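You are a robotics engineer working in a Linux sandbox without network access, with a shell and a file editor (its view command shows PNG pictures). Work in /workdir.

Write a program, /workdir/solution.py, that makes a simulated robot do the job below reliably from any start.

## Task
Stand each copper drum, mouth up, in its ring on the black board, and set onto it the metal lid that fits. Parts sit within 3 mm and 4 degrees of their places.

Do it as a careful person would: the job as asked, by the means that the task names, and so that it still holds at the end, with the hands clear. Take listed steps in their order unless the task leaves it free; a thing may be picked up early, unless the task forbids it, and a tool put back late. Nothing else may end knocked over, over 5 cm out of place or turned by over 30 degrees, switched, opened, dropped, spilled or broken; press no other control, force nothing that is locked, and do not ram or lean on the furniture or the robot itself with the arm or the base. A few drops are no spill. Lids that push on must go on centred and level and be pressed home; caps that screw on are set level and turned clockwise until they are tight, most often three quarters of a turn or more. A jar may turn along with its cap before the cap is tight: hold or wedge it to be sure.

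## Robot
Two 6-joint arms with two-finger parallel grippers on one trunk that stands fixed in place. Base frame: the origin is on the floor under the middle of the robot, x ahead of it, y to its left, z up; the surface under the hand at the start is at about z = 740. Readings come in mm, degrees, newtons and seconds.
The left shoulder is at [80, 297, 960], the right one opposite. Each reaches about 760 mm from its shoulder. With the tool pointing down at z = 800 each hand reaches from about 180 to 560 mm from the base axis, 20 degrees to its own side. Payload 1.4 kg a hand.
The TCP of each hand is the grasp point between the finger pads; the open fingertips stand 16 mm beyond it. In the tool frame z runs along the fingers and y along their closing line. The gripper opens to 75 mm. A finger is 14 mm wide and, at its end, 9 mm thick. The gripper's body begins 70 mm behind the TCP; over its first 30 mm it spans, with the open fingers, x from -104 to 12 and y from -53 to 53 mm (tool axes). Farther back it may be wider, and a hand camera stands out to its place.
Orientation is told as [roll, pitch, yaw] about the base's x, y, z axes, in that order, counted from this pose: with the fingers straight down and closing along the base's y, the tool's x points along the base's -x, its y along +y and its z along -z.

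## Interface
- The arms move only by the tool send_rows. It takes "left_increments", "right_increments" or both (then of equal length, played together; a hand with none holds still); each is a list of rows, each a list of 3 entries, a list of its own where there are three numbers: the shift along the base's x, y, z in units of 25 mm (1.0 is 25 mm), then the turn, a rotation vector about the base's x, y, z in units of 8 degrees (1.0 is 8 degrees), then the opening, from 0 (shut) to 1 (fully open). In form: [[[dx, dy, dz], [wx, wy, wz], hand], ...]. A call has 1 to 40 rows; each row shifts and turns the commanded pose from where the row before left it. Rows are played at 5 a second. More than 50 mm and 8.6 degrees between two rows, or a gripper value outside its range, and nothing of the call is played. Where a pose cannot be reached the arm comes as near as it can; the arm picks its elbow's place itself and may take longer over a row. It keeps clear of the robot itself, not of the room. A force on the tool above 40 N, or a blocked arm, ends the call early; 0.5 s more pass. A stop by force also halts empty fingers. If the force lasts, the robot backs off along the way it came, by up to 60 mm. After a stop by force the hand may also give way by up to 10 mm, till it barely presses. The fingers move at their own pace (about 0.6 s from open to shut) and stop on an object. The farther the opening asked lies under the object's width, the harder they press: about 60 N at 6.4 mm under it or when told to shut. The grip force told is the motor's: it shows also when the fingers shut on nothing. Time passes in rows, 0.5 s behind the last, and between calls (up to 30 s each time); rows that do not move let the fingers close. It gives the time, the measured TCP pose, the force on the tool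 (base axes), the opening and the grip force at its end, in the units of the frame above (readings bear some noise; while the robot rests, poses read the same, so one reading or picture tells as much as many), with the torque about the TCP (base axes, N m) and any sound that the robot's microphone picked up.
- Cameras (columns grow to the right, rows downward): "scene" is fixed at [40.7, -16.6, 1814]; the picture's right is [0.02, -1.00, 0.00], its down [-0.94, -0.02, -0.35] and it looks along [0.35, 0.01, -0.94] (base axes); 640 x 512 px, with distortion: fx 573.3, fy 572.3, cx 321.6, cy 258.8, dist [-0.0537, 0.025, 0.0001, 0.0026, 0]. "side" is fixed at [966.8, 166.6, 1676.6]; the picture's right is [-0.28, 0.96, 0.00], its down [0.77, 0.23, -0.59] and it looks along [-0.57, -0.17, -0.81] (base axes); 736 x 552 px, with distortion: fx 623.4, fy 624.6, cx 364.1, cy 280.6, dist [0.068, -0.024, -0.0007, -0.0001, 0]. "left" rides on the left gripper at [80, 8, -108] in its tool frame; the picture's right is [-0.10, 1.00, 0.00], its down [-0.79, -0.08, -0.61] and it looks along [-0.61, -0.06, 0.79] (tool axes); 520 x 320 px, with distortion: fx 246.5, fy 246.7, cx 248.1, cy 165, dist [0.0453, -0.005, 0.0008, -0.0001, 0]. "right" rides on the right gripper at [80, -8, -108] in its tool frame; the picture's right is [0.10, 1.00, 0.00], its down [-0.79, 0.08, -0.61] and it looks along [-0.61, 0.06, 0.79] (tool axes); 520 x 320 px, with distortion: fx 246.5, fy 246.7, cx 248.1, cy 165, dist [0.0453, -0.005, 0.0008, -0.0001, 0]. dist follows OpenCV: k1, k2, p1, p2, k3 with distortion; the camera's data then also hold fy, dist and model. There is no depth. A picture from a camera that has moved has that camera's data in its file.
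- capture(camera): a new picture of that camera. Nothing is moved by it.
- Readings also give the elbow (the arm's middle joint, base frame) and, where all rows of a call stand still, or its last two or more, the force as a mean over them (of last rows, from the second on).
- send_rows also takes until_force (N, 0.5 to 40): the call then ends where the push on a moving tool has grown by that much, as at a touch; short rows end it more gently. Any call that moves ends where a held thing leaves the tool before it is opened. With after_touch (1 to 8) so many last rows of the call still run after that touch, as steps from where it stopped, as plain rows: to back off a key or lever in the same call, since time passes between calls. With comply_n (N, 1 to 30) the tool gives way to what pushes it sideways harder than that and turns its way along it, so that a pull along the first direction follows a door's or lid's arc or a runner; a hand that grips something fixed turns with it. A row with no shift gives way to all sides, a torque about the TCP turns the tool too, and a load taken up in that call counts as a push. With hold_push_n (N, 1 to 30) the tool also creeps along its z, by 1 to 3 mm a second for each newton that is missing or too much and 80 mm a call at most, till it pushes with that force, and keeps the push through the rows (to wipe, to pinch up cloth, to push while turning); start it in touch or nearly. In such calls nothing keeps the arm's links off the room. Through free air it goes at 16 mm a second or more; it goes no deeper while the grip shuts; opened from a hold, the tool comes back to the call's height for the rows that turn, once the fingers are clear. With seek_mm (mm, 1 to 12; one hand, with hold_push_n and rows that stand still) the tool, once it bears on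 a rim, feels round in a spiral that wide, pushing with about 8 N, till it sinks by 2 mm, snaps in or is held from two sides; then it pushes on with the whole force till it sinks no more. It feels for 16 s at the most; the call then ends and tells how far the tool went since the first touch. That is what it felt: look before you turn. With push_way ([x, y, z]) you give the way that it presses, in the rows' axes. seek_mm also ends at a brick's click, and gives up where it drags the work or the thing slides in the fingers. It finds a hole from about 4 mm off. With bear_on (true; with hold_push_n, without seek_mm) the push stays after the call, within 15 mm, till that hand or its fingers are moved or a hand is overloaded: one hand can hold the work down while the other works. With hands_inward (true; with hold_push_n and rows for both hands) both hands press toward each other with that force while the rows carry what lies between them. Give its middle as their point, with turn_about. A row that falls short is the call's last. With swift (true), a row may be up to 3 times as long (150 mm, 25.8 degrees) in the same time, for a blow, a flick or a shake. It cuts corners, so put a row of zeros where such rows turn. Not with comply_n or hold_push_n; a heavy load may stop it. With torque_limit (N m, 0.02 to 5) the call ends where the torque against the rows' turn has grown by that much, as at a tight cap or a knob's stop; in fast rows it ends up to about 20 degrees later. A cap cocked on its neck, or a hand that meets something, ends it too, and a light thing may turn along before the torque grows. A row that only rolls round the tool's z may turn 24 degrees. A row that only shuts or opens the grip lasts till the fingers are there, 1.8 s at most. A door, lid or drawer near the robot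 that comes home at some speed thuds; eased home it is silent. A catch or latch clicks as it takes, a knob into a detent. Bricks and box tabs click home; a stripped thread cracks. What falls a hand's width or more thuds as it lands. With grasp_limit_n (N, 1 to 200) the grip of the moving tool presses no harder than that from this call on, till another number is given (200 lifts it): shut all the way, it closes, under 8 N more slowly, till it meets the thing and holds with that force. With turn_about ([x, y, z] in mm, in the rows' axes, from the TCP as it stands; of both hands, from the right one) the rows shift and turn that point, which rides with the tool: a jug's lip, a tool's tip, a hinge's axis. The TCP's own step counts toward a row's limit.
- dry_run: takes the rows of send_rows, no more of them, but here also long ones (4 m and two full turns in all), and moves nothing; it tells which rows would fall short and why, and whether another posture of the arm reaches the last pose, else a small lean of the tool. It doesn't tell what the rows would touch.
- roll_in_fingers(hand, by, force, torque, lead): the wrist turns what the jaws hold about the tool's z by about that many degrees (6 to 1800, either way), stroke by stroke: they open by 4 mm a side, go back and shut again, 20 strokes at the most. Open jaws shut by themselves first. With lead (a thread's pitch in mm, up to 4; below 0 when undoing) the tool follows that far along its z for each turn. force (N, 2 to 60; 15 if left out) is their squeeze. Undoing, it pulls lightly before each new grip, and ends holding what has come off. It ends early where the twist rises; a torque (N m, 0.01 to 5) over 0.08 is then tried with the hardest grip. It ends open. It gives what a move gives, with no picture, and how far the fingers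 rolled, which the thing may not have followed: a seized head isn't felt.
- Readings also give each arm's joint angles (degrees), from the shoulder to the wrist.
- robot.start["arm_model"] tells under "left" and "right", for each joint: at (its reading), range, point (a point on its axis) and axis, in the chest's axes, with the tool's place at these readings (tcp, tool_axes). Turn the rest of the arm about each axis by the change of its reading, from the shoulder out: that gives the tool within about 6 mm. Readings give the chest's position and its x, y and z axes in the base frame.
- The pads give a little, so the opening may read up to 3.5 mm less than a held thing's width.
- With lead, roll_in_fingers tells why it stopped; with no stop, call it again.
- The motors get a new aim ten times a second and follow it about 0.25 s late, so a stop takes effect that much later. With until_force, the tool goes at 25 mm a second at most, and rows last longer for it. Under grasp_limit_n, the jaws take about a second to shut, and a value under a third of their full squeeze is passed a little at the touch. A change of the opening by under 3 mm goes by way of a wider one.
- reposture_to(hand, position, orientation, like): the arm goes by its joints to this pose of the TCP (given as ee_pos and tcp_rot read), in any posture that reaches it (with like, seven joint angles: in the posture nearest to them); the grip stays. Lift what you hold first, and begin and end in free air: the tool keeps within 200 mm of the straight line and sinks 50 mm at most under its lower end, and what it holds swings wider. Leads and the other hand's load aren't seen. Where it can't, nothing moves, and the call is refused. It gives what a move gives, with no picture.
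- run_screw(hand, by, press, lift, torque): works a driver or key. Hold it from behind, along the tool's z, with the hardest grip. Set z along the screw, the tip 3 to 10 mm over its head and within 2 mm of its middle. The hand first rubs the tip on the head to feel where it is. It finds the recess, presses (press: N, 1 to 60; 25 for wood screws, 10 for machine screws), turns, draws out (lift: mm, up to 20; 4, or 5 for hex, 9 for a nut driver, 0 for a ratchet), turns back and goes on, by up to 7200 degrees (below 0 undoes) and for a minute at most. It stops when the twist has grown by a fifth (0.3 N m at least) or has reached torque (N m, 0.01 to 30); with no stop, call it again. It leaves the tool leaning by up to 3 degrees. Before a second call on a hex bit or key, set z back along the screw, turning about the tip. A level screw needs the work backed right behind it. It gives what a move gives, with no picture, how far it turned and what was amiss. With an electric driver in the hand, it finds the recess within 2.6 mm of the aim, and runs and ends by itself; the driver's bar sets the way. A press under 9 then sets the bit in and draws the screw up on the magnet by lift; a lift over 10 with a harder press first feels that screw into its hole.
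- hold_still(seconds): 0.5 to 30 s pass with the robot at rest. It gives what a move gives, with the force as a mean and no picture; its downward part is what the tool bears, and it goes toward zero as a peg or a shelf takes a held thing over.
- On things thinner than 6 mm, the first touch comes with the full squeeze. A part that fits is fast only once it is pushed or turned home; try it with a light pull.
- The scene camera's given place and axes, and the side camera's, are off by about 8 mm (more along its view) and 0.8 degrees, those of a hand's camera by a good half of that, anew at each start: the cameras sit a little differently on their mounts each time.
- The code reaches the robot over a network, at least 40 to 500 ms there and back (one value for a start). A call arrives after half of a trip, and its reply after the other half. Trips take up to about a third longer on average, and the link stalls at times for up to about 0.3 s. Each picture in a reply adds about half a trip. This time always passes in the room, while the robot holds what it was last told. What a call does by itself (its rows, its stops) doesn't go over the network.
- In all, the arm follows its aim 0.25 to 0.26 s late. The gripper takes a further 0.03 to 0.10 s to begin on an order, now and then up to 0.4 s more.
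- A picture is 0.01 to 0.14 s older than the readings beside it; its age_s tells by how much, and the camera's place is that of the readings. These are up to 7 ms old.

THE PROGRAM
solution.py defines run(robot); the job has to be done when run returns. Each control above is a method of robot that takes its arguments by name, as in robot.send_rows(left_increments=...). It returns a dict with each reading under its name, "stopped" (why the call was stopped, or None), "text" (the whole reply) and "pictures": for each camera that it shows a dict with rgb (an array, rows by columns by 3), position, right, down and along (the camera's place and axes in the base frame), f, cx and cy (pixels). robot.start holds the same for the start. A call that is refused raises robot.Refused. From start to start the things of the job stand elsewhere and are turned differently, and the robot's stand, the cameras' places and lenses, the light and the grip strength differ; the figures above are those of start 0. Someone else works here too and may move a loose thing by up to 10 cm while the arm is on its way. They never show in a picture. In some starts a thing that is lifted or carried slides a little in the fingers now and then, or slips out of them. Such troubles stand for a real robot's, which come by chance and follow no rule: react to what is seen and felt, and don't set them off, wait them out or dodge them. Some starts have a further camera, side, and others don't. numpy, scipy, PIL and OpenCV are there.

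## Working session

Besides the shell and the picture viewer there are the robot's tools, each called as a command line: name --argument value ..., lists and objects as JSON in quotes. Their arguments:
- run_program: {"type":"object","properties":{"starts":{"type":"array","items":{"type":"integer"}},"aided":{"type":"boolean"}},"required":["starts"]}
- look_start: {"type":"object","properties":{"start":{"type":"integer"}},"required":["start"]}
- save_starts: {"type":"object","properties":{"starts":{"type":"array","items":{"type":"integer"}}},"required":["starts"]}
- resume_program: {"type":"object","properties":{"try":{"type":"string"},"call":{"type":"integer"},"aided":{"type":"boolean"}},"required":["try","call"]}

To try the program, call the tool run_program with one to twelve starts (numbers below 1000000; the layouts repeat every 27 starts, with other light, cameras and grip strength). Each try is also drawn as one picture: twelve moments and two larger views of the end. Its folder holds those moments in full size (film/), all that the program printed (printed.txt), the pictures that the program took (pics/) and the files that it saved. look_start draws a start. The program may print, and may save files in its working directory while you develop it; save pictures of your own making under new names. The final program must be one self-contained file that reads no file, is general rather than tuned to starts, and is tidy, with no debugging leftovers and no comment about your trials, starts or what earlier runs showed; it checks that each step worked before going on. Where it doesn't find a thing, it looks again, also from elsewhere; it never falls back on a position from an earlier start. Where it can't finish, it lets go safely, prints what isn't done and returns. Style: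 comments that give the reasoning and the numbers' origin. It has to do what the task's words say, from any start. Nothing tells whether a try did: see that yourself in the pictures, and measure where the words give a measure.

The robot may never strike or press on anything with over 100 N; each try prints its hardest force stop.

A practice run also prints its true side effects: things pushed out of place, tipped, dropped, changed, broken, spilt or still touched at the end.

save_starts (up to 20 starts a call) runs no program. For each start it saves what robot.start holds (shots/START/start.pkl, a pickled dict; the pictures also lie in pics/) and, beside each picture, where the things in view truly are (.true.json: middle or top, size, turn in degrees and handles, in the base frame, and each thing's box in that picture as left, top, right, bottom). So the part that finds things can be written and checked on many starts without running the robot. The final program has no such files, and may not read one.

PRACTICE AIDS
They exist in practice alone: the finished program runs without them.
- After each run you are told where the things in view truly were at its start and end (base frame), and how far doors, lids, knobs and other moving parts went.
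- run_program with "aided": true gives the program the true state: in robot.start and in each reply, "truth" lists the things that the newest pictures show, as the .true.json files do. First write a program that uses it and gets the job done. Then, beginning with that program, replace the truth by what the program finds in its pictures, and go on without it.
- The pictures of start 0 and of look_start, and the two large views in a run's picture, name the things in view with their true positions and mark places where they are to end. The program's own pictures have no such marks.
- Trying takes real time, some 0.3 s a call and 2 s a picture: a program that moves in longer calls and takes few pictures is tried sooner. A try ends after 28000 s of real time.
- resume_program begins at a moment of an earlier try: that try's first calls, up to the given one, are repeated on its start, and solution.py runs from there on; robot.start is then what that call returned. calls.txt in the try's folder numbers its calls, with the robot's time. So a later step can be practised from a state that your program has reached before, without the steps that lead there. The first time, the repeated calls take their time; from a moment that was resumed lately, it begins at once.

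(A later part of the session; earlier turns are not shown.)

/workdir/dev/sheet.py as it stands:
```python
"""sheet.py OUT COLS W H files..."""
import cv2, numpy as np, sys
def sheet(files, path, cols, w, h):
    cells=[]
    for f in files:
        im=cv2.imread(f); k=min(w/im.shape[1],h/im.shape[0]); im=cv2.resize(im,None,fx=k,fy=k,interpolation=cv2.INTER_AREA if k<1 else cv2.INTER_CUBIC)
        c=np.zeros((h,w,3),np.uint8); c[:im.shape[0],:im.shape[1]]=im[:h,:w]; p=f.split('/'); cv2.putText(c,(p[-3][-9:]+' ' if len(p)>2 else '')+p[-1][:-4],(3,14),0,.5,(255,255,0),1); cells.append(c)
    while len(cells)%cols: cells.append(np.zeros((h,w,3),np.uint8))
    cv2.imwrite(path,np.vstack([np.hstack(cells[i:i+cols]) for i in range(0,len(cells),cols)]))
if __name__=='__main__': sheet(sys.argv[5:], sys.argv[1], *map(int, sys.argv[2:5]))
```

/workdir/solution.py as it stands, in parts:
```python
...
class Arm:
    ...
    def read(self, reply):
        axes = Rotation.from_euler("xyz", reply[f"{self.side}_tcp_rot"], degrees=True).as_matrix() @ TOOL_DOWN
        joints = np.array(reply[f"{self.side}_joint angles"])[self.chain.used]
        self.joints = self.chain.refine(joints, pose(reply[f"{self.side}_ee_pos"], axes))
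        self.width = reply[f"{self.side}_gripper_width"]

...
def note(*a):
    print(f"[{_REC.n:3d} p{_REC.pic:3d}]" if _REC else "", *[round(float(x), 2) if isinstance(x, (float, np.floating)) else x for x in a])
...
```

```bash
cd /workdir && python3 dev/sheet.py /tmp/s.png 3 640 512 runs/030_start4102/film/11_*.png runs/030_start4103/film/11_*.png runs/030_start4105/film/11_*.png; ls runs/030_start4102/pics | sed -n 55,75p; for s in 4103 4105; do echo == $s; grep -n -E "PLAN|found|step did|DROP|afloat|No hand" runs/030_start$s/notes.txt | cut -c1-170 | tail -42; grep TRUTH runs/030_start$s/notes.txt | tail -1; done; grep TRUTH runs/030_start4102/notes.txt | tail -1
```

```text
081_left.json
081_left.png
083_left.json
083_left.png
086_left.json
086_left.png
089_left.json
089_left.png
093_left.json
093_left.png
097_left.json
097_left.png
099_left.json
099_left.png
102_left.json
102_left.png
104_left.json
104_left.png
106_left.json
106_left.png
109_left.json
== 4103
142:[101 p 34] PLAN medium drum right [484.4  -3.7 740. ] [-8.5 51.5 56. ] lean 0 100.0 10.0 1.0 [328.4 -89.7 748. ] True
145:[105 p 35]   afloat 0.38
149:[107 p 36]   afloat 0.74
153:[109 p 37]   afloat 0.64
195:[133 p 45] PLAN small drum left [403.8 172.4 740. ] [-8.5 44.5 48. ] lean 0 -20.0 -10.0 0.2 [328.4  34.9 748. ] True
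198:[136 p 46]   afloat -1.54
202:[138 p 47]   afloat -1.3
206:[140 p 48]   afloat -1.04
212:[143 p 49] FORCED DROP small drum 0.66
217:A step did not work: the small drum is not to be seen in the hand.
222:A step did not work: the small drum is not to be seen in the hand.
231:[156 p 52]   found small drum 0.9 [396.3 163.1 740. ] 0.0
233:[156 p 52] PLAN small drum left [396.3 163.1 740. ] [-8.5 44.5 48. ] lean 0 -40.0 -10.0 0.3 [328.4  34.9 748. ] True
236:[159 p 53]   afloat -0.87
242:[163 p 54]   afloat 0.07
246:[165 p 55]   afloat -2.46
283:[186 p 62] PLAN large lid right [ 538.6 -445.9  740. ] [ 0.  0. 41.] lean 0 80.0 10.0 2.0 [ 328. -228.  809.] True
286:[190 p 63]   afloat -1.62
290:[192 p 64]   afloat -1.43
294:[194 p 65]   afloat -1.31
300:[197 p 66] FORCED DROP large lid 0.52
306:A step did not work: the large lid is not to be seen in the hand.
311:A step did not work: the large lid is not to be seen in the hand.
320:[210 p 69]   found large lid 0.9 [ 478.6 -338.3  740. ] 0.0
322:[210 p 69] PLAN large lid right [ 478.6 -338.3  740. ] [ 0.  0. 41.] lean 0 -10.0 10.0 0.0 [ 328. -228.  809.] True
325:[213 p 70]   afloat -8.71
329:[215 p 71]   afloat -8.58
333:[217 p 72]   afloat -8.51
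372:[241 p 79] PLAN medium lid right [ 342.  -500.7  740. ] [ 0.  0. 41.] lean 0 -40.0 10.0 0.2 [328.4 -89.8 801. ] True
375:[244 p 80]   afloat -1.15
379:[246 p 81]   afloat -1.37
383:[248 p 82]   afloat -3.1
389:[251 p 83] FORCED DROP medium lid 0.64
395:A step did not work: the medium lid is not to be seen in the hand.
410:[278 p 92]   found medium lid 0.64 [ 324.7 -102.   809.9] 1.59
412:[278 p 92] PLAN medium lid right [ 324.7 -102.   809.9] [ 0.  0. 41.] lean 0 40.0 10.0 0.2 [328.4 -89.8 801. ] True
414:[280 p 93]   afloat -4.51
416:A step did not work: the medium lid is not where it was seen.
430:[300 p101]   found medium lid 0.63 [ 321.3 -120.8  820. ] 14.84
432:[300 p101] PLAN medium lid right [ 321.3 -120.8  820. ] [ 0.  0. 41.] lean 0 40.0 10.0 0.2 [328.4 -89.8 801. ] True
434:[302 p102]   afloat -11.09
436:A step did not work: the medium lid is not where it was seen.
[300 p101] TRUTH [('sd', [337.0, 35.0, 774.0], 0), ('sl', [493.0, -231.0, 764.0], 0), ('md', [337.0, -90.0, 778.0], 0), ('ml', [467.0, -297.0, 768.0], 136), ('ld', [336.0, -228.0, 782.0], 0), ('ll', [337.0, -228.0, 833.0], 0)]
== 4105
176:A step did not work: the small drum is not to be seen in the hand.
185:[126 p 44]   found small drum 0.92 [404.8 110.3 740. ] 0.0
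187:[126 p 44] PLAN small drum left [404.8 110.3 740. ] [-8.5 44.5 48. ] lean 0 -30.0 -10.0 0.2 [377.8  -5.4 748. ] True
190:[129 p 45]   afloat -2.84
197:[134 p 46]   afloat -2.14
201:[136 p 47]   afloat -2.46
236:[157 p 53] PLAN large lid right [ 575.6 -403.1  740. ] [ 0.  0. 41.] lean -8 -120.0 10.0 4.8 [ 374.3 -267.8  809. ] True
239:[160 p 54]   afloat -0.32
245:[164 p 55]   afloat 0.83
250:[167 p 56]   afloat -0.08
256:[170 p 57] FORCED DROP large lid 0.71
262:A step did not work: the large lid is not to be seen in the hand.
278:[197 p 66]   found large lid 0.67 [ 358.6 -261.4  820.2] 20.78
280:[197 p 66] PLAN large lid right [ 358.6 -261.4  820.2] [ 0.  0. 41.] lean 8 0.0 10.0 1.9 [ 374.3 -267.8  809. ] True
282:[199 p 67]   afloat 6.22
284:A step did not work: the large lid is not where it was seen.
299:[219 p 75]   found large lid 0.82 [ 373.5 -241.4  818.2] 2.82
301:[219 p 75] PLAN large lid right [ 373.5 -241.4  818.2] [ 0.  0. 41.] lean 0 10.0 20.0 0.7 [ 374.3 -267.8  809. ] True
303:[221 p 76]   afloat -2.47
305:A step did not work: the large lid is not where it was seen.
320:[241 p 84]   found large lid 0.71 [ 372.7 -240.5  818.1] 2.36
322:[241 p 84] PLAN large lid right [ 372.7 -240.5  818.1] [ 0.  0. 41.] lean 0 40.0 20.0 0.9 [ 374.3 -267.8  809. ] True
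324:[243 p 85]   afloat -3.46
326:A step did not work: the large lid is not where it was seen.
342:[263 p 93] PLAN medium lid right [ 438.6 -519.7  740. ] [ 0.  0. 41.] lean 0 -30.0 10.0 0.1 [ 376.4 -129.4  801. ] True
345:[266 p 94]   afloat 0.68
350:[269 p 95]   afloat 1.73
354:[271 p 96]   afloat 1.03
360:[274 p 97] FORCED DROP medium lid 0.76
366:A step did not work: the medium lid is not to be seen in the hand.
385:[301 p106]   found medium lid 0.76 [ 369.8 -272.5  757.9] 7.46
387:[301 p106] PLAN medium lid right [ 369.8 -272.5  757.9] [ 0.  0. 41.] lean 8 10.0 10.0 6.5 [ 376.4 -129.4  801. ] True
390:[304 p107]   afloat -67.92
394:[306 p108]   afloat -68.86
399:[309 p109]   afloat -51.73
401:A step did not work: the medium lid is not where it was seen.
420:[330 p117]   found medium lid 0.65 [ 370.5 -273.1  757.9] 4.79
422:[330 p117] PLAN medium lid right [ 370.5 -273.1  757.9] [ 0.  0. 41.] lean 8 40.0 10.0 10.1 [ 376.4 -129.4  801. ] True
425:[333 p118]   afloat -68.84
430:[336 p119]   afloat -69.35
437:[341 p120]   afloat -51.35
439:A step did not work: the medium lid is not where it was seen.
[330 p117] TRUTH [('sd', [373.0, -1.0, 774.0], 0), ('sl', [524.0, -220.0, 764.0], 0), ('md', [373.0, -124.0, 778.0], 0), ('ml', [484.0, -212.0, 810.0], 46), ('ld', [373.0, -262.0, 782.0], 0), ('ll', [473.0, -295.0, 799.0], 47)]
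[341 p120] TRUTH [('sd', [338.0, 34.0, 774.0], 0), ('sl', [337.0, 34.0, 817.0], 0), ('md', [338.0, -91.0, 778.0], 0), ('ml', [338.0, -91.0, 825.0], 0), ('ld', [336.0, -229.0, 782.0], 0), ('ll', [438.0, -251.0, 799.0], 48)]
```

View /tmp/s.png

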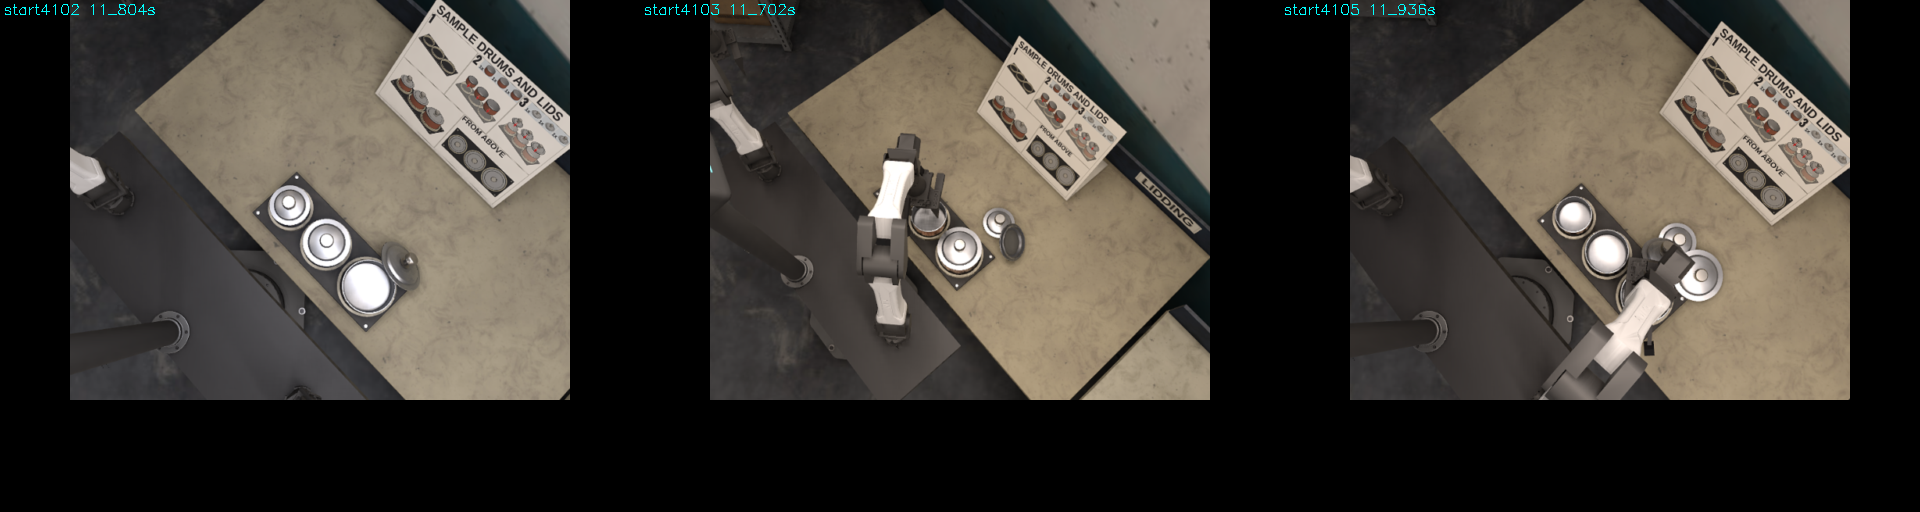

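```bash
cd /workdir && cp -r src src_v7 && python3 dev/final.py /workdir/solution.py && wc -l solution.py && grep -c "note(" solution.py; python3 -c "import ast;ast.parse(open('solution.py').read())"; cat dev/final.py; cat dev/slips.py | head -40
```

```text
1440 lines
1440 solution.py
0
"""final.py [path]: src/* without the note() lines"""
import glob, sys, ast, re
text = ''.join(open(f).read() for f in sorted(glob.glob('/workdir/src/[a-z]_*.py')))
text = ''.join(l for l in text.splitlines(True) if not l.lstrip().startswith('note('))
assert not re.search(r'\bnote\b', text); tree = ast.parse(text)
for i, l in enumerate(text.splitlines(), 1):
    if len(l) > 120 or l != l.rstrip(): print('long', i, len(l), l.strip()[:70])
names = [n.id for n in ast.walk(tree) if isinstance(n, ast.Name) and isinstance(n.ctx, ast.Load)] + [n.attr for n in ast.walk(tree) if isinstance(n, ast.Attribute) and isinstance(n.ctx, ast.Load)]
for n in ast.walk(tree):
    defs = [n.name] if isinstance(n, (ast.FunctionDef, ast.ClassDef)) else [n.id] if isinstance(n, ast.Name) and isinstance(n.ctx, ast.Store) else [a.asname or a.name for a in n.names] if isinstance(n, (ast.Import, ast.ImportFrom)) else [n.attr] if isinstance(n, ast.Attribute) and isinstance(n.ctx, ast.Store) else []
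    for d in defs:
        if d not in names and not d.startswith('_') and d != 'run': print('unused', d, n.lineno)
open(sys.argv[1] if len(sys.argv) > 1 else '/workdir/dev/final_out.py', 'w').write(text); print(len(text.splitlines()), 'lines')
"""slips.py RUN... : for each grip, its time held, and when and where it was lost"""
import sys, pickle, numpy as np
for r in sys.argv[1:]:
    L = pickle.load(open(r + '/log.pkl', 'rb')); hold = {}; o = []
    for i, (k, kw, out) in enumerate(L):
        for s in ('left', 'right'):
            rows = kw.get(s + '_increments')
            if not rows: continue
            w = out[s + '_gripper_width']; p = np.array(out[s + '_ee_pos']); t = out['time_s']
            if s not in hold and rows[0][2] == 0 and w > 1: hold[s] = [t, p, w, i, 0, p]
            elif s in hold:
                h = hold[s]; h[4] += np.linalg.norm(p - h[5]); h[5] = p
                if w < 1 or 'left the tool' in (out.get('stopped') or ''):
                    o.append(f'LOST({"lid" if h[2] > 20 else "drum"} call {i} after {t - h[0]:.1f}s, {i - h[3]} calls, path {h[4]:.0f} up {p[2] - h[1][2]:.0f} side {np.linalg.norm((p - h[1])[:2]):.0f})'); del hold[s]
                elif rows[-1][2] > 0: o.append(f'{t - h[0]:.0f}s'); del hold[s]
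    print(r[5:], ' '.join(o))
```

run_program --starts '[5000,5001,5002,5003,5004,5005,5006,5007,5008,5009,5010,5011]'

```text
start 5000: the program ran to its end; ended at 419 s after 239 calls; force stops 0; side effects: none; picture: runs/031_start5000/film.png
truly, at the start (base frame, mm): small sample drum middle [372.0, 143.0, 766.0], turned 157.0 degrees; small sample lid middle [494.0, -319.0, 764.0], turned -92.0 degrees; medium sample drum middle [581.0, 8.0, 770.0], turned -33.0 degrees; medium sample lid middle [408.0, -648.0, 764.0], turned 7.0 degrees; large sample drum middle [512.0, -169.0, 774.0], turned -93.0 degrees; large sample lid middle [547.0, -519.0, 764.0], turned -90.0 degrees
truly, at the end (base frame, mm): small sample drum middle [336.0, -106.0, 774.0], turned -170.0 degrees; small sample lid middle [336.0, -106.0, 817.0], turned -83.0 degrees; medium sample drum middle [338.0, -230.0, 778.0], turned -143.0 degrees; medium sample lid middle [337.0, -231.0, 825.0], turned -33.0 degrees; large sample drum middle [337.0, -370.0, 782.0], turned -89.0 degrees; large sample lid middle [337.0, -369.0, 833.0], turned -171.0 degrees
All drums stand in their rings with their lids on.

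start 5001: the program ran to its end; ended at 401 s after 214 calls; force stops 0; side effects: none; picture: runs/031_start5001/film.png
truly, at the start (base frame, mm): small sample drum middle [322.0, 58.0, 766.0], turned -172.0 degrees; small sample lid middle [474.0, -296.0, 764.0], turned -108.0 degrees; medium sample drum middle [495.0, -27.0, 770.0], turned -54.0 degrees; medium sample lid middle [326.0, -505.0, 764.0], turned -179.0 degrees; large sample drum middle [470.0, -140.0, 774.0], turned -90.0 degrees; large sample lid middle [569.0, -452.0, 764.0], turned -52.0 degrees
truly, at the end (base frame, mm): small sample drum middle [303.0, -72.0, 774.0], turned -163.0 degrees; small sample lid middle [302.0, -73.0, 817.0], turned -98.0 degrees; medium sample drum middle [303.0, -195.0, 778.0], turned -164.0 degrees; medium sample lid middle [303.0, -195.0, 825.0], turned -133.0 degrees; large sample drum middle [302.0, -334.0, 782.0], turned -150.0 degrees; large sample lid middle [302.0, -334.0, 833.0], turned -152.0 degrees
All drums stand in their rings with their lids on.

start 5002: the program ran to its end; ended at 448 s after 255 calls; force stops 0; side effects: none; picture: runs/031_start5002/film.png
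truly, at the start (base frame, mm): small sample drum middle [375.0, 111.0, 766.0], turned 113.0 degrees; small sample lid middle [459.0, -360.0, 765.0], turned 148.0 degrees; medium sample drum middle [603.0, 10.0, 770.0], turned -131.0 degrees; medium sample lid middle [357.0, -625.0, 764.0], turned -140.0 degrees; large sample drum middle [520.0, -162.0, 774.0], turned -69.0 degrees; large sample lid middle [571.0, -539.0, 764.0], turned -23.0 degrees
truly, at the end (base frame, mm): small sample drum middle [338.0, -108.0, 774.0], turned 133.0 degrees; small sample lid middle [337.0, -108.0, 817.0], turned -172.0 degrees; medium sample drum middle [338.0, -231.0, 778.0], turned 141.0 degrees; medium sample lid middle [337.0, -232.0, 825.0], turned -81.0 degrees; large sample drum middle [337.0, -370.0, 782.0], turned -130.0 degrees; large sample lid middle [336.0, -369.0, 833.0], turned -2.0 degrees
All drums stand in their rings with their lids on.

start 5003: the program ran to its end; ended at 377 s after 211 calls; force stops 0; side effects: none; picture: runs/031_start5003/film.png
truly, at the start (base frame, mm): small sample drum middle [393.0, 164.0, 766.0], turned 144.0 degrees; small sample lid middle [498.0, -278.0, 764.0], turned 92.0 degrees; medium sample drum middle [536.0, 79.0, 770.0], turned -98.0 degrees; medium sample lid middle [394.0, -445.0, 764.0], turned 57.0 degrees; large sample drum middle [540.0, -70.0, 774.0], turned -90.0 degrees; large sample lid middle [615.0, -418.0, 764.0], turned -155.0 degrees
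truly, at the end (base frame, mm): small sample drum middle [373.0, 1.0, 774.0], turned 152.0 degrees; small sample lid middle [373.0, 0.0, 817.0], turned 84.0 degrees; medium sample drum middle [372.0, -125.0, 778.0], turned -119.0 degrees; medium sample lid middle [373.0, -125.0, 825.0], turned 87.0 degrees; large sample drum middle [373.0, -264.0, 782.0], turned 160.0 degrees; large sample lid middle [372.0, -263.0, 833.0], turned 67.0 degrees
A step did not work: the large drum is not where it was seen.
All drums stand in their rings with their lids on.

start 5004: the program ran to its end; ended at 421 s after 251 calls; force stops 0; side effects: none; picture: runs/031_start5004/film.png
truly, at the start (base frame, mm): small sample drum middle [327.0, 102.0, 766.0], turned -20.0 degrees; small sample lid middle [529.0, -282.0, 764.0], turned -90.0 degrees; medium sample drum middle [557.0, 128.0, 770.0], turned 51.0 degrees; medium sample lid middle [464.0, -609.0, 764.0], turned 145.0 degrees; large sample drum middle [540.0, -140.0, 774.0], turned -90.0 degrees; large sample lid middle [589.0, -420.0, 764.0], turned -63.0 degrees
truly, at the end (base frame, mm): small sample drum middle [373.0, -72.0, 774.0], turned 13.0 degrees; small sample lid middle [373.0, -71.0, 817.0], turned -130.0 degrees; medium sample drum middle [372.0, -195.0, 778.0], turned -57.0 degrees; medium sample lid middle [372.0, -195.0, 825.0], turned -65.0 degrees; large sample drum middle [374.0, -334.0, 782.0], turned -68.0 degrees; large sample lid middle [374.0, -334.0, 833.0], turned 57.0 degrees
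All drums stand in their rings with their lids on.

start 5005: the program ran to its end; ended at 510 s after 269 calls; force stops 0; side effects: none; picture: runs/031_start5005/film.png
truly, at the start (base frame, mm): small sample drum middle [412.0, 110.0, 766.0], turned 70.0 degrees; small sample lid middle [565.0, -318.0, 764.0], turned -90.0 degrees; medium sample drum middle [549.0, 51.0, 770.0], turned -51.0 degrees; medium sample lid middle [404.0, -633.0, 764.0], turned -57.0 degrees; large sample drum middle [604.0, -124.0, 774.0], turned -76.0 degrees; large sample lid middle [595.0, -515.0, 764.0], turned 147.0 degrees
truly, at the end (base frame, mm): small sample drum middle [409.0, -107.0, 774.0], turned -62.0 degrees; small sample lid middle [409.0, -106.0, 817.0], turned 30.0 degrees; medium sample drum middle [409.0, -232.0, 778.0], turned -133.0 degrees; medium sample lid middle [408.0, -232.0, 825.0], turned -76.0 degrees; large sample drum middle [407.0, -370.0, 782.0], turned -148.0 degrees; large sample lid middle [409.0, -370.0, 833.0], turned -103.0 degrees
All drums stand in their rings with their lids on.

start 5006: the program ran to its end; ended at 614 s after 262 calls; force stops 0; side effects: none; picture: runs/031_start5006/film.png
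truly, at the start (base frame, mm): small sample drum middle [404.0, 150.0, 766.0], turned 132.0 degrees; small sample lid middle [526.0, -356.0, 764.0], turned -108.0 degrees; medium sample drum middle [626.0, 58.0, 770.0], turned 102.0 degrees; medium sample lid middle [395.0, -592.0, 764.0], turned -126.0 degrees; large sample drum middle [534.0, -131.0, 774.0], turned -91.0 degrees; large sample lid middle [610.0, -516.0, 764.0], turned 69.0 degrees
truly, at the end (base frame, mm): small sample drum middle [372.0, -70.0, 774.0], turned 142.0 degrees; small sample lid middle [373.0, -70.0, 817.0], turned -118.0 degrees; medium sample drum middle [373.0, -195.0, 778.0], turned 22.0 degrees; medium sample lid middle [373.0, -196.0, 825.0], turned -72.0 degrees; large sample drum middle [372.0, -335.0, 782.0], turned -59.0 degrees; large sample lid middle [372.0, -334.0, 833.0], turned 92.0 degrees
A step did not work: the large drum is not where it was seen.
All drums stand in their rings with their lids on.

start 5007: the program ran to its end; ended at 484 s after 245 calls; force stops 0; side effects: none; picture: runs/031_start5007/film.png
truly, at the start (base frame, mm): small sample drum middle [355.0, 95.0, 766.0], turned 156.0 degrees; small sample lid middle [505.0, -283.0, 764.0], turned -88.0 degrees; medium sample drum middle [488.0, 180.0, 770.0], turned -133.0 degrees; medium sample lid middle [328.0, -515.0, 764.0], turned -17.0 degrees; large sample drum middle [505.0, -105.0, 774.0], turned -90.0 degrees; large sample lid middle [568.0, -478.0, 764.0], turned -41.0 degrees
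truly, at the end (base frame, mm): small sample drum middle [338.0, -35.0, 774.0], turned -173.0 degrees; small sample lid middle [337.0, -35.0, 817.0], turned -75.0 degrees; medium sample drum middle [336.0, -160.0, 778.0], turned -120.0 degrees; medium sample lid middle [336.0, -161.0, 825.0], turned 33.0 degrees; large sample drum middle [337.0, -299.0, 782.0], turned -77.0 degrees; large sample lid middle [337.0, -299.0, 833.0], turned -22.0 degrees
A step did not work: the medium drum is not to be seen in the hand.
A step did not work: the right arm stopped in row 7 (right hand): the held thing left the tool; the commanded pose is now the measured one.
All drums stand in their rings with their lids on.

start 5008: the program ran to its end; ended at 420 s after 228 calls; force stops 0; side effects: none; picture: runs/031_start5008/film.png
truly, at the start (base frame, mm): small sample drum middle [306.0, 109.0, 766.0], turned 28.0 degrees; small sample lid middle [455.0, -294.0, 764.0], turned -95.0 degrees; medium sample drum middle [500.0, 35.0, 770.0], turned -125.0 degrees; medium sample lid middle [288.0, -589.0, 764.0], turned 49.0 degrees; large sample drum middle [470.0, -140.0, 774.0], turned -90.0 degrees; large sample lid middle [534.0, -451.0, 764.0], turned 27.0 degrees
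truly, at the end (base frame, mm): small sample drum middle [302.0, -72.0, 774.0], turned 38.0 degrees; small sample lid middle [301.0, -71.0, 817.0], turned -32.0 degrees; medium sample drum middle [302.0, -197.0, 778.0], turned 75.0 degrees; medium sample lid middle [303.0, -196.0, 825.0], turned 109.0 degrees; large sample drum middle [301.0, -335.0, 782.0], turned -132.0 degrees; large sample lid middle [301.0, -334.0, 833.0], turned 116.0 degrees
A step did not work: the small lid is not where it was seen.
All drums stand in their rings with their lids on.

start 5009: the program ran to its end; ended at 471 s after 273 calls; force stops 0; side effects: none; picture: runs/031_start5009/film.png
truly, at the start (base frame, mm): small sample drum middle [439.0, 122.0, 766.0], turned 37.0 degrees; small sample lid middle [530.0, -334.0, 764.0], turned -75.0 degrees; medium sample drum middle [624.0, 39.0, 770.0], turned -113.0 degrees; medium sample lid middle [466.0, -592.0, 764.0], turned -38.0 degrees; large sample drum middle [540.0, -140.0, 774.0], turned -90.0 degrees; large sample lid middle [636.0, -506.0, 764.0], turned -129.0 degrees
truly, at the end (base frame, mm): small sample drum middle [374.0, -71.0, 774.0], turned 43.0 degrees; small sample lid middle [373.0, -71.0, 817.0], turned 15.0 degrees; medium sample drum middle [373.0, -195.0, 778.0], turned 147.0 degrees; medium sample lid middle [372.0, -195.0, 825.0], turned 0.0 degrees; large sample drum middle [372.0, -334.0, 782.0], turned -169.0 degrees; large sample lid middle [372.0, -334.0, 833.0], turned -109.0 degrees
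A step did not work: the medium lid is not where it was seen.
All drums stand in their rings with their lids on.

start 5010: the program ran to its end; ended at 453 s after 265 calls; force stops 0; side effects: none; picture: runs/031_start5010/film.png
truly, at the start (base frame, mm): small sample drum middle [304.0, 78.0, 766.0], turned -75.0 degrees; small sample lid middle [529.0, -282.0, 764.0], turned -90.0 degrees; medium sample drum middle [525.0, 120.0, 770.0], turned -85.0 degrees; medium sample lid middle [320.0, -500.0, 764.0], turned 27.0 degrees; large sample drum middle [540.0, -140.0, 774.0], turned -90.0 degrees; large sample lid middle [578.0, -396.0, 764.0], turned -120.0 degrees
truly, at the end (base frame, mm): small sample drum middle [372.0, -71.0, 774.0], turned -142.0 degrees; small sample lid middle [373.0, -71.0, 817.0], turned -20.0 degrees; medium sample drum middle [372.0, -196.0, 778.0], turned -165.0 degrees; medium sample lid middle [373.0, -196.0, 825.0], turned 43.0 degrees; large sample drum middle [371.0, -333.0, 782.0], turned -57.0 degrees; large sample lid middle [371.0, -333.0, 833.0], turned -10.0 degrees
A step did not work: the right arm stopped in row 8 (right hand): the held thing left the tool; the commanded pose is now the measured one.
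All drums stand in their rings with their lids on.

start 5011: the program ran to its end; ended at 395 s after 237 calls; force stops 0; side effects: none; picture: runs/031_start5011/film.png
truly, at the start (base frame, mm): small sample drum middle [369.0, 102.0, 766.0], turned -100.0 degrees; small sample lid middle [459.0, -282.0, 764.0], turned -90.0 degrees; medium sample drum middle [520.0, 52.0, 770.0], turned 130.0 degrees; medium sample lid middle [308.0, -591.0, 764.0], turned -144.0 degrees; large sample drum middle [469.0, -133.0, 774.0], turned -90.0 degrees; large sample lid middle [487.0, -412.0, 764.0], turned -76.0 degrees
truly, at the end (base frame, mm): small sample drum middle [301.0, -70.0, 774.0], turned -82.0 degrees; small sample lid middle [301.0, -70.0, 817.0], turned -80.0 degrees; medium sample drum middle [302.0, -196.0, 778.0], turned 115.0 degrees; medium sample lid middle [301.0, -197.0, 825.0], turned -75.0 degrees; large sample drum middle [303.0, -334.0, 782.0], turned -131.0 degrees; large sample lid middle [304.0, -335.0, 833.0], turned -66.0 degrees
A step did not work: the medium lid is not where it was seen.
All drums stand in their rings with their lids on.
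```

View /workdir/runs/031_start5007/film.png

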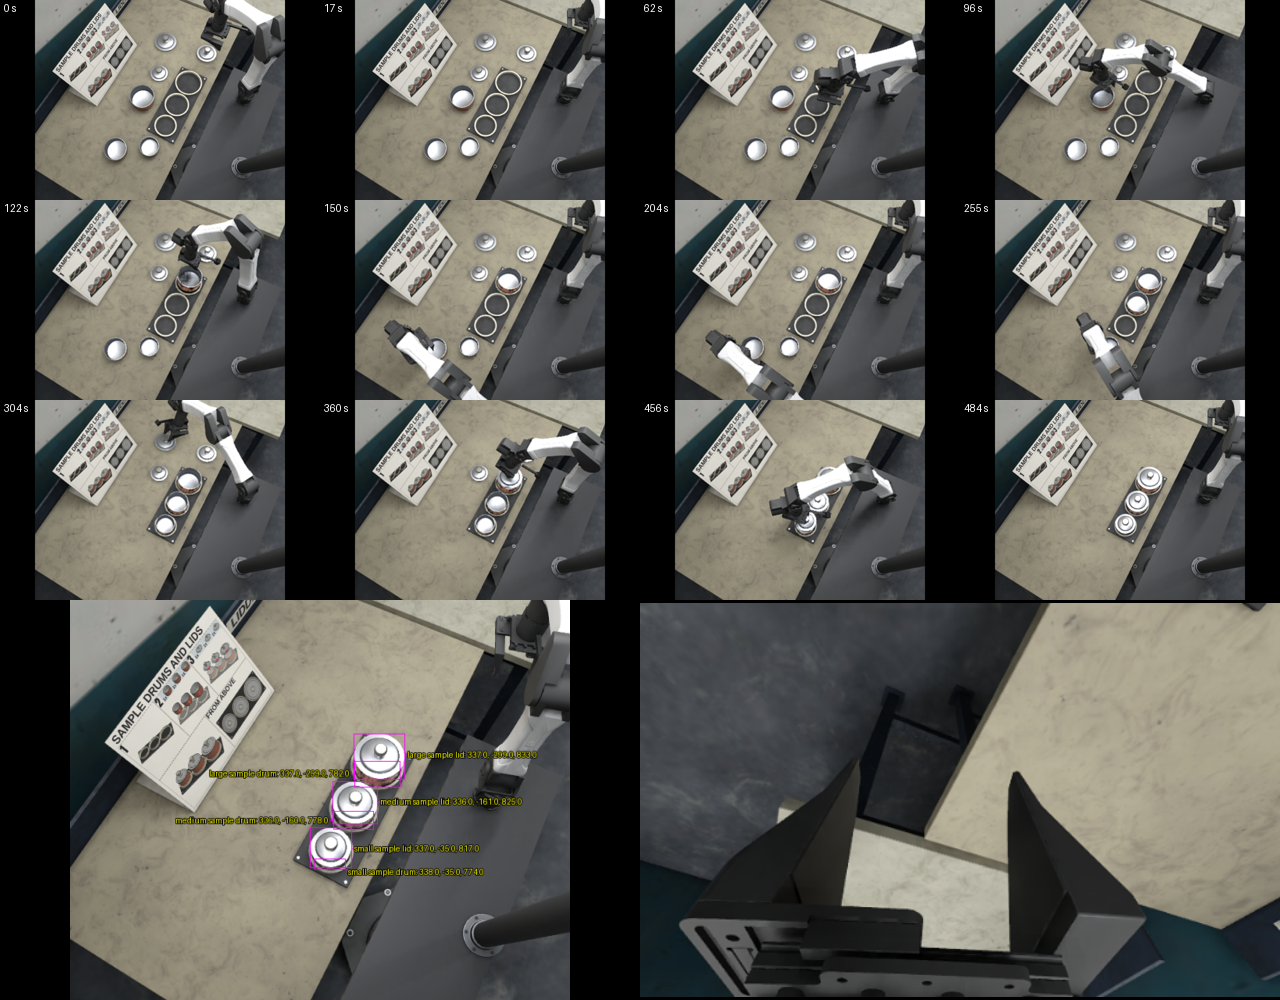

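```bash
cd /workdir; cp solution.py dev/clean_v7.py; R=""; for d in runs/*; do [ -f $d/log.pkl ] && ! grep -q "FORCED\|_DROP\|_TAMPER(k, kw):" $d/solution.py && R="$R $d"; done; echo $R | wc -w; python3 dev/slips.py $R 2>&1 | grep LOST | sed -E 's/ [0-9]+s / /g; s/ [0-9]+s / /g; s/ [0-9]+s / /g' | cut -c1-220; echo; grep -l "left the tool\|not to be seen in the hand" runs/*/printed.txt | wc -l; ls runs | wc -l
```

```text
68

30
109
```

```bash
cd /workdir && for d in runs/*; do [ -f $d/log.pkl ] && ! grep -q "FORCED\|_DROP\|_TAMPER(k, kw):" $d/solution.py && python3 dev/slips.py $d 2>/dev/null; done | grep LOST | sed -E 's/ [0-9]+s / /g; s/ [0-9]+s / /g; s/ [0-9]+s / /g' | cut -c1-220; echo; for d in runs/0{19,20,21,31}*; do grep -H "left the tool\|not to be seen in the hand\|slid" $d/printed.txt | cut -c1-150; done; cat runs/031_start5010/calls.txt | grep -n -i -B6 -A3 "left the" | cut -c1-200
```

```text
007_start5 LOST(drum call 76 after 1.9s, 1 calls, path 31 up 31 side 4) LOST(drum call 244 after 1.9s, 1 calls, path 35 up 34 side 4)
008_start0 LOST(drum call 41 after 2.3s, 1 calls, path 34 up 34 side 5) 26s
008_start5 LOST(lid call 209 after 4.8s, 3 calls, path 94 up 94 side 8) 112s
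011_start2 LOST(drum call 115 after 2.1s, 1 calls, path 34 up 34 side 2) LOST(lid call 229 after 5.0s, 3 calls, path 105 up 105 side 2) LOST(lid call 310 after 5.9s, 3 calls, path 140 up 140 side 1) 36s
011_start8 LOST(drum call 45 after 7.7s, 4 calls, path 219 up 62 side 171) 24s
012_start13 LOST(drum call 323 after 8.1s, 4 calls, path 261 up 98 side 166) 28s
012_start15 LOST(drum call 102 after 5.8s, 3 calls, path 84 up 84 side 4) 31s
012_start9 LOST(lid call 170 after 1.8s, 1 calls, path 38 up 38 side 4) 17s
013_start19 LOST(lid call 138 after 4.6s, 3 calls, path 106 up 106 side 6) 17s
013_start22 LOST(drum call 70 after 9.0s, 4 calls, path 337 up 104 side 240) LOST(lid call 192 after 5.3s, 3 calls, path 125 up 125 side 1) LOST(lid call 209 after 5.2s, 3 calls, path 130 up 130 side 3) LOST(lid call 253
017_start1033 LOST(lid call 184 after 2.0s, 1 calls, path 34 up 34 side 2) 29s
019_start1031 LOST(drum call 121 after 2.0s, 1 calls, path 34 up 34 side 3) LOST(lid call 229 after 3.0s, 1 calls, path 28 up 28 side 0) 19s
019_start1040 LOST(drum call 44 after 5.9s, 3 calls, path 81 up 81 side 5) LOST(lid call 176 after 5.0s, 3 calls, path 81 up 81 side 5) LOST(lid call 252 after 2.8s, 1 calls, path 32 up 32 side 2) LOST(lid call 298 after
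023_start2046 LOST(drum call 82 after 8.4s, 4 calls, path 261 up 45 side 225) 48s

runs/019_start1031/printed.txt:A step did not work: the small drum is not to be seen in the hand.
runs/019_start1031/printed.txt:A step did not work: the right arm stopped in row 6 (right hand): the held thing left the tool; the commanded pose is n
runs/019_start1040/printed.txt:A step did not work: the right arm stopped in row 5 (right hand): the held thing left the tool; the commanded pose is n
runs/019_start1040/printed.txt:A step did not work: the right arm stopped in row 1 (right hand): the held thing left the tool; the commanded pose is n
runs/019_start1040/printed.txt:A step did not work: the right arm stopped in row 6 (right hand): the held thing left the tool; the commanded pose is n
runs/019_start1040/printed.txt:A step did not work: the right arm stopped in row 16 (right hand): the held thing left the tool; the commanded pose is 
runs/020_start230/printed.txt:A step did not work: the medium drum slid in the fingers and was set back.
runs/020_start230/printed.txt:A step did not work: the small drum slid in the fingers and was set back.
runs/020_start230/printed.txt:A step did not work: the large lid slid in the fingers and was set back.
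runs/020_start230/printed.txt:A step did not work: the medium lid slid in the fingers and was set back.
runs/020_start230/printed.txt:A step did not work: the small lid slid in the fingers and was set back.
runs/020_start231/printed.txt:A step did not work: the medium drum slid in the fingers and was set back.
runs/020_start231/printed.txt:A step did not work: the small drum slid in the fingers and was set back.
runs/020_start231/printed.txt:A step did not work: the large lid slid in the fingers and was set back.
runs/020_start231/printed.txt:A step did not work: the medium lid slid in the fingers and was set back.
runs/020_start231/printed.txt:A step did not work: the small lid slid in the fingers and was set back.
runs/021_start2046/printed.txt:A step did not work: the right arm stopped in row 6 (right hand): the held thing left the tool; the commanded pose is n
runs/021_start2046/printed.txt:A step did not work: the small drum slid in the fingers and was set back.
runs/021_start2046/printed.txt:A step did not work: the small drum slid in the fingers and was set back.
runs/021_start2046/printed.txt:A step did not work: the small drum slid in the fingers and was set back.
runs/021_start2046/printed.txt:A step did not work: the small drum slid in the fingers and was set back.
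runs/021_start2046/printed.txt:A step did not work: the small drum slid in the fingers and was set back.
runs/021_start2048/printed.txt:A step did not work: the right arm stopped in row 6 (right hand): the held thing left the tool; the commanded pose is n
runs/031_start5007/printed.txt:A step did not work: the medium drum is not to be seen in the hand.
runs/031_start5007/printed.txt:A step did not work: the right arm stopped in row 7 (right hand): the held thing left the tool; the commanded pose is n
runs/031_start5010/printed.txt:A step did not work: the right arm stopped in row 8 (right hand): the held thing left the tool; the commanded pose is n
```

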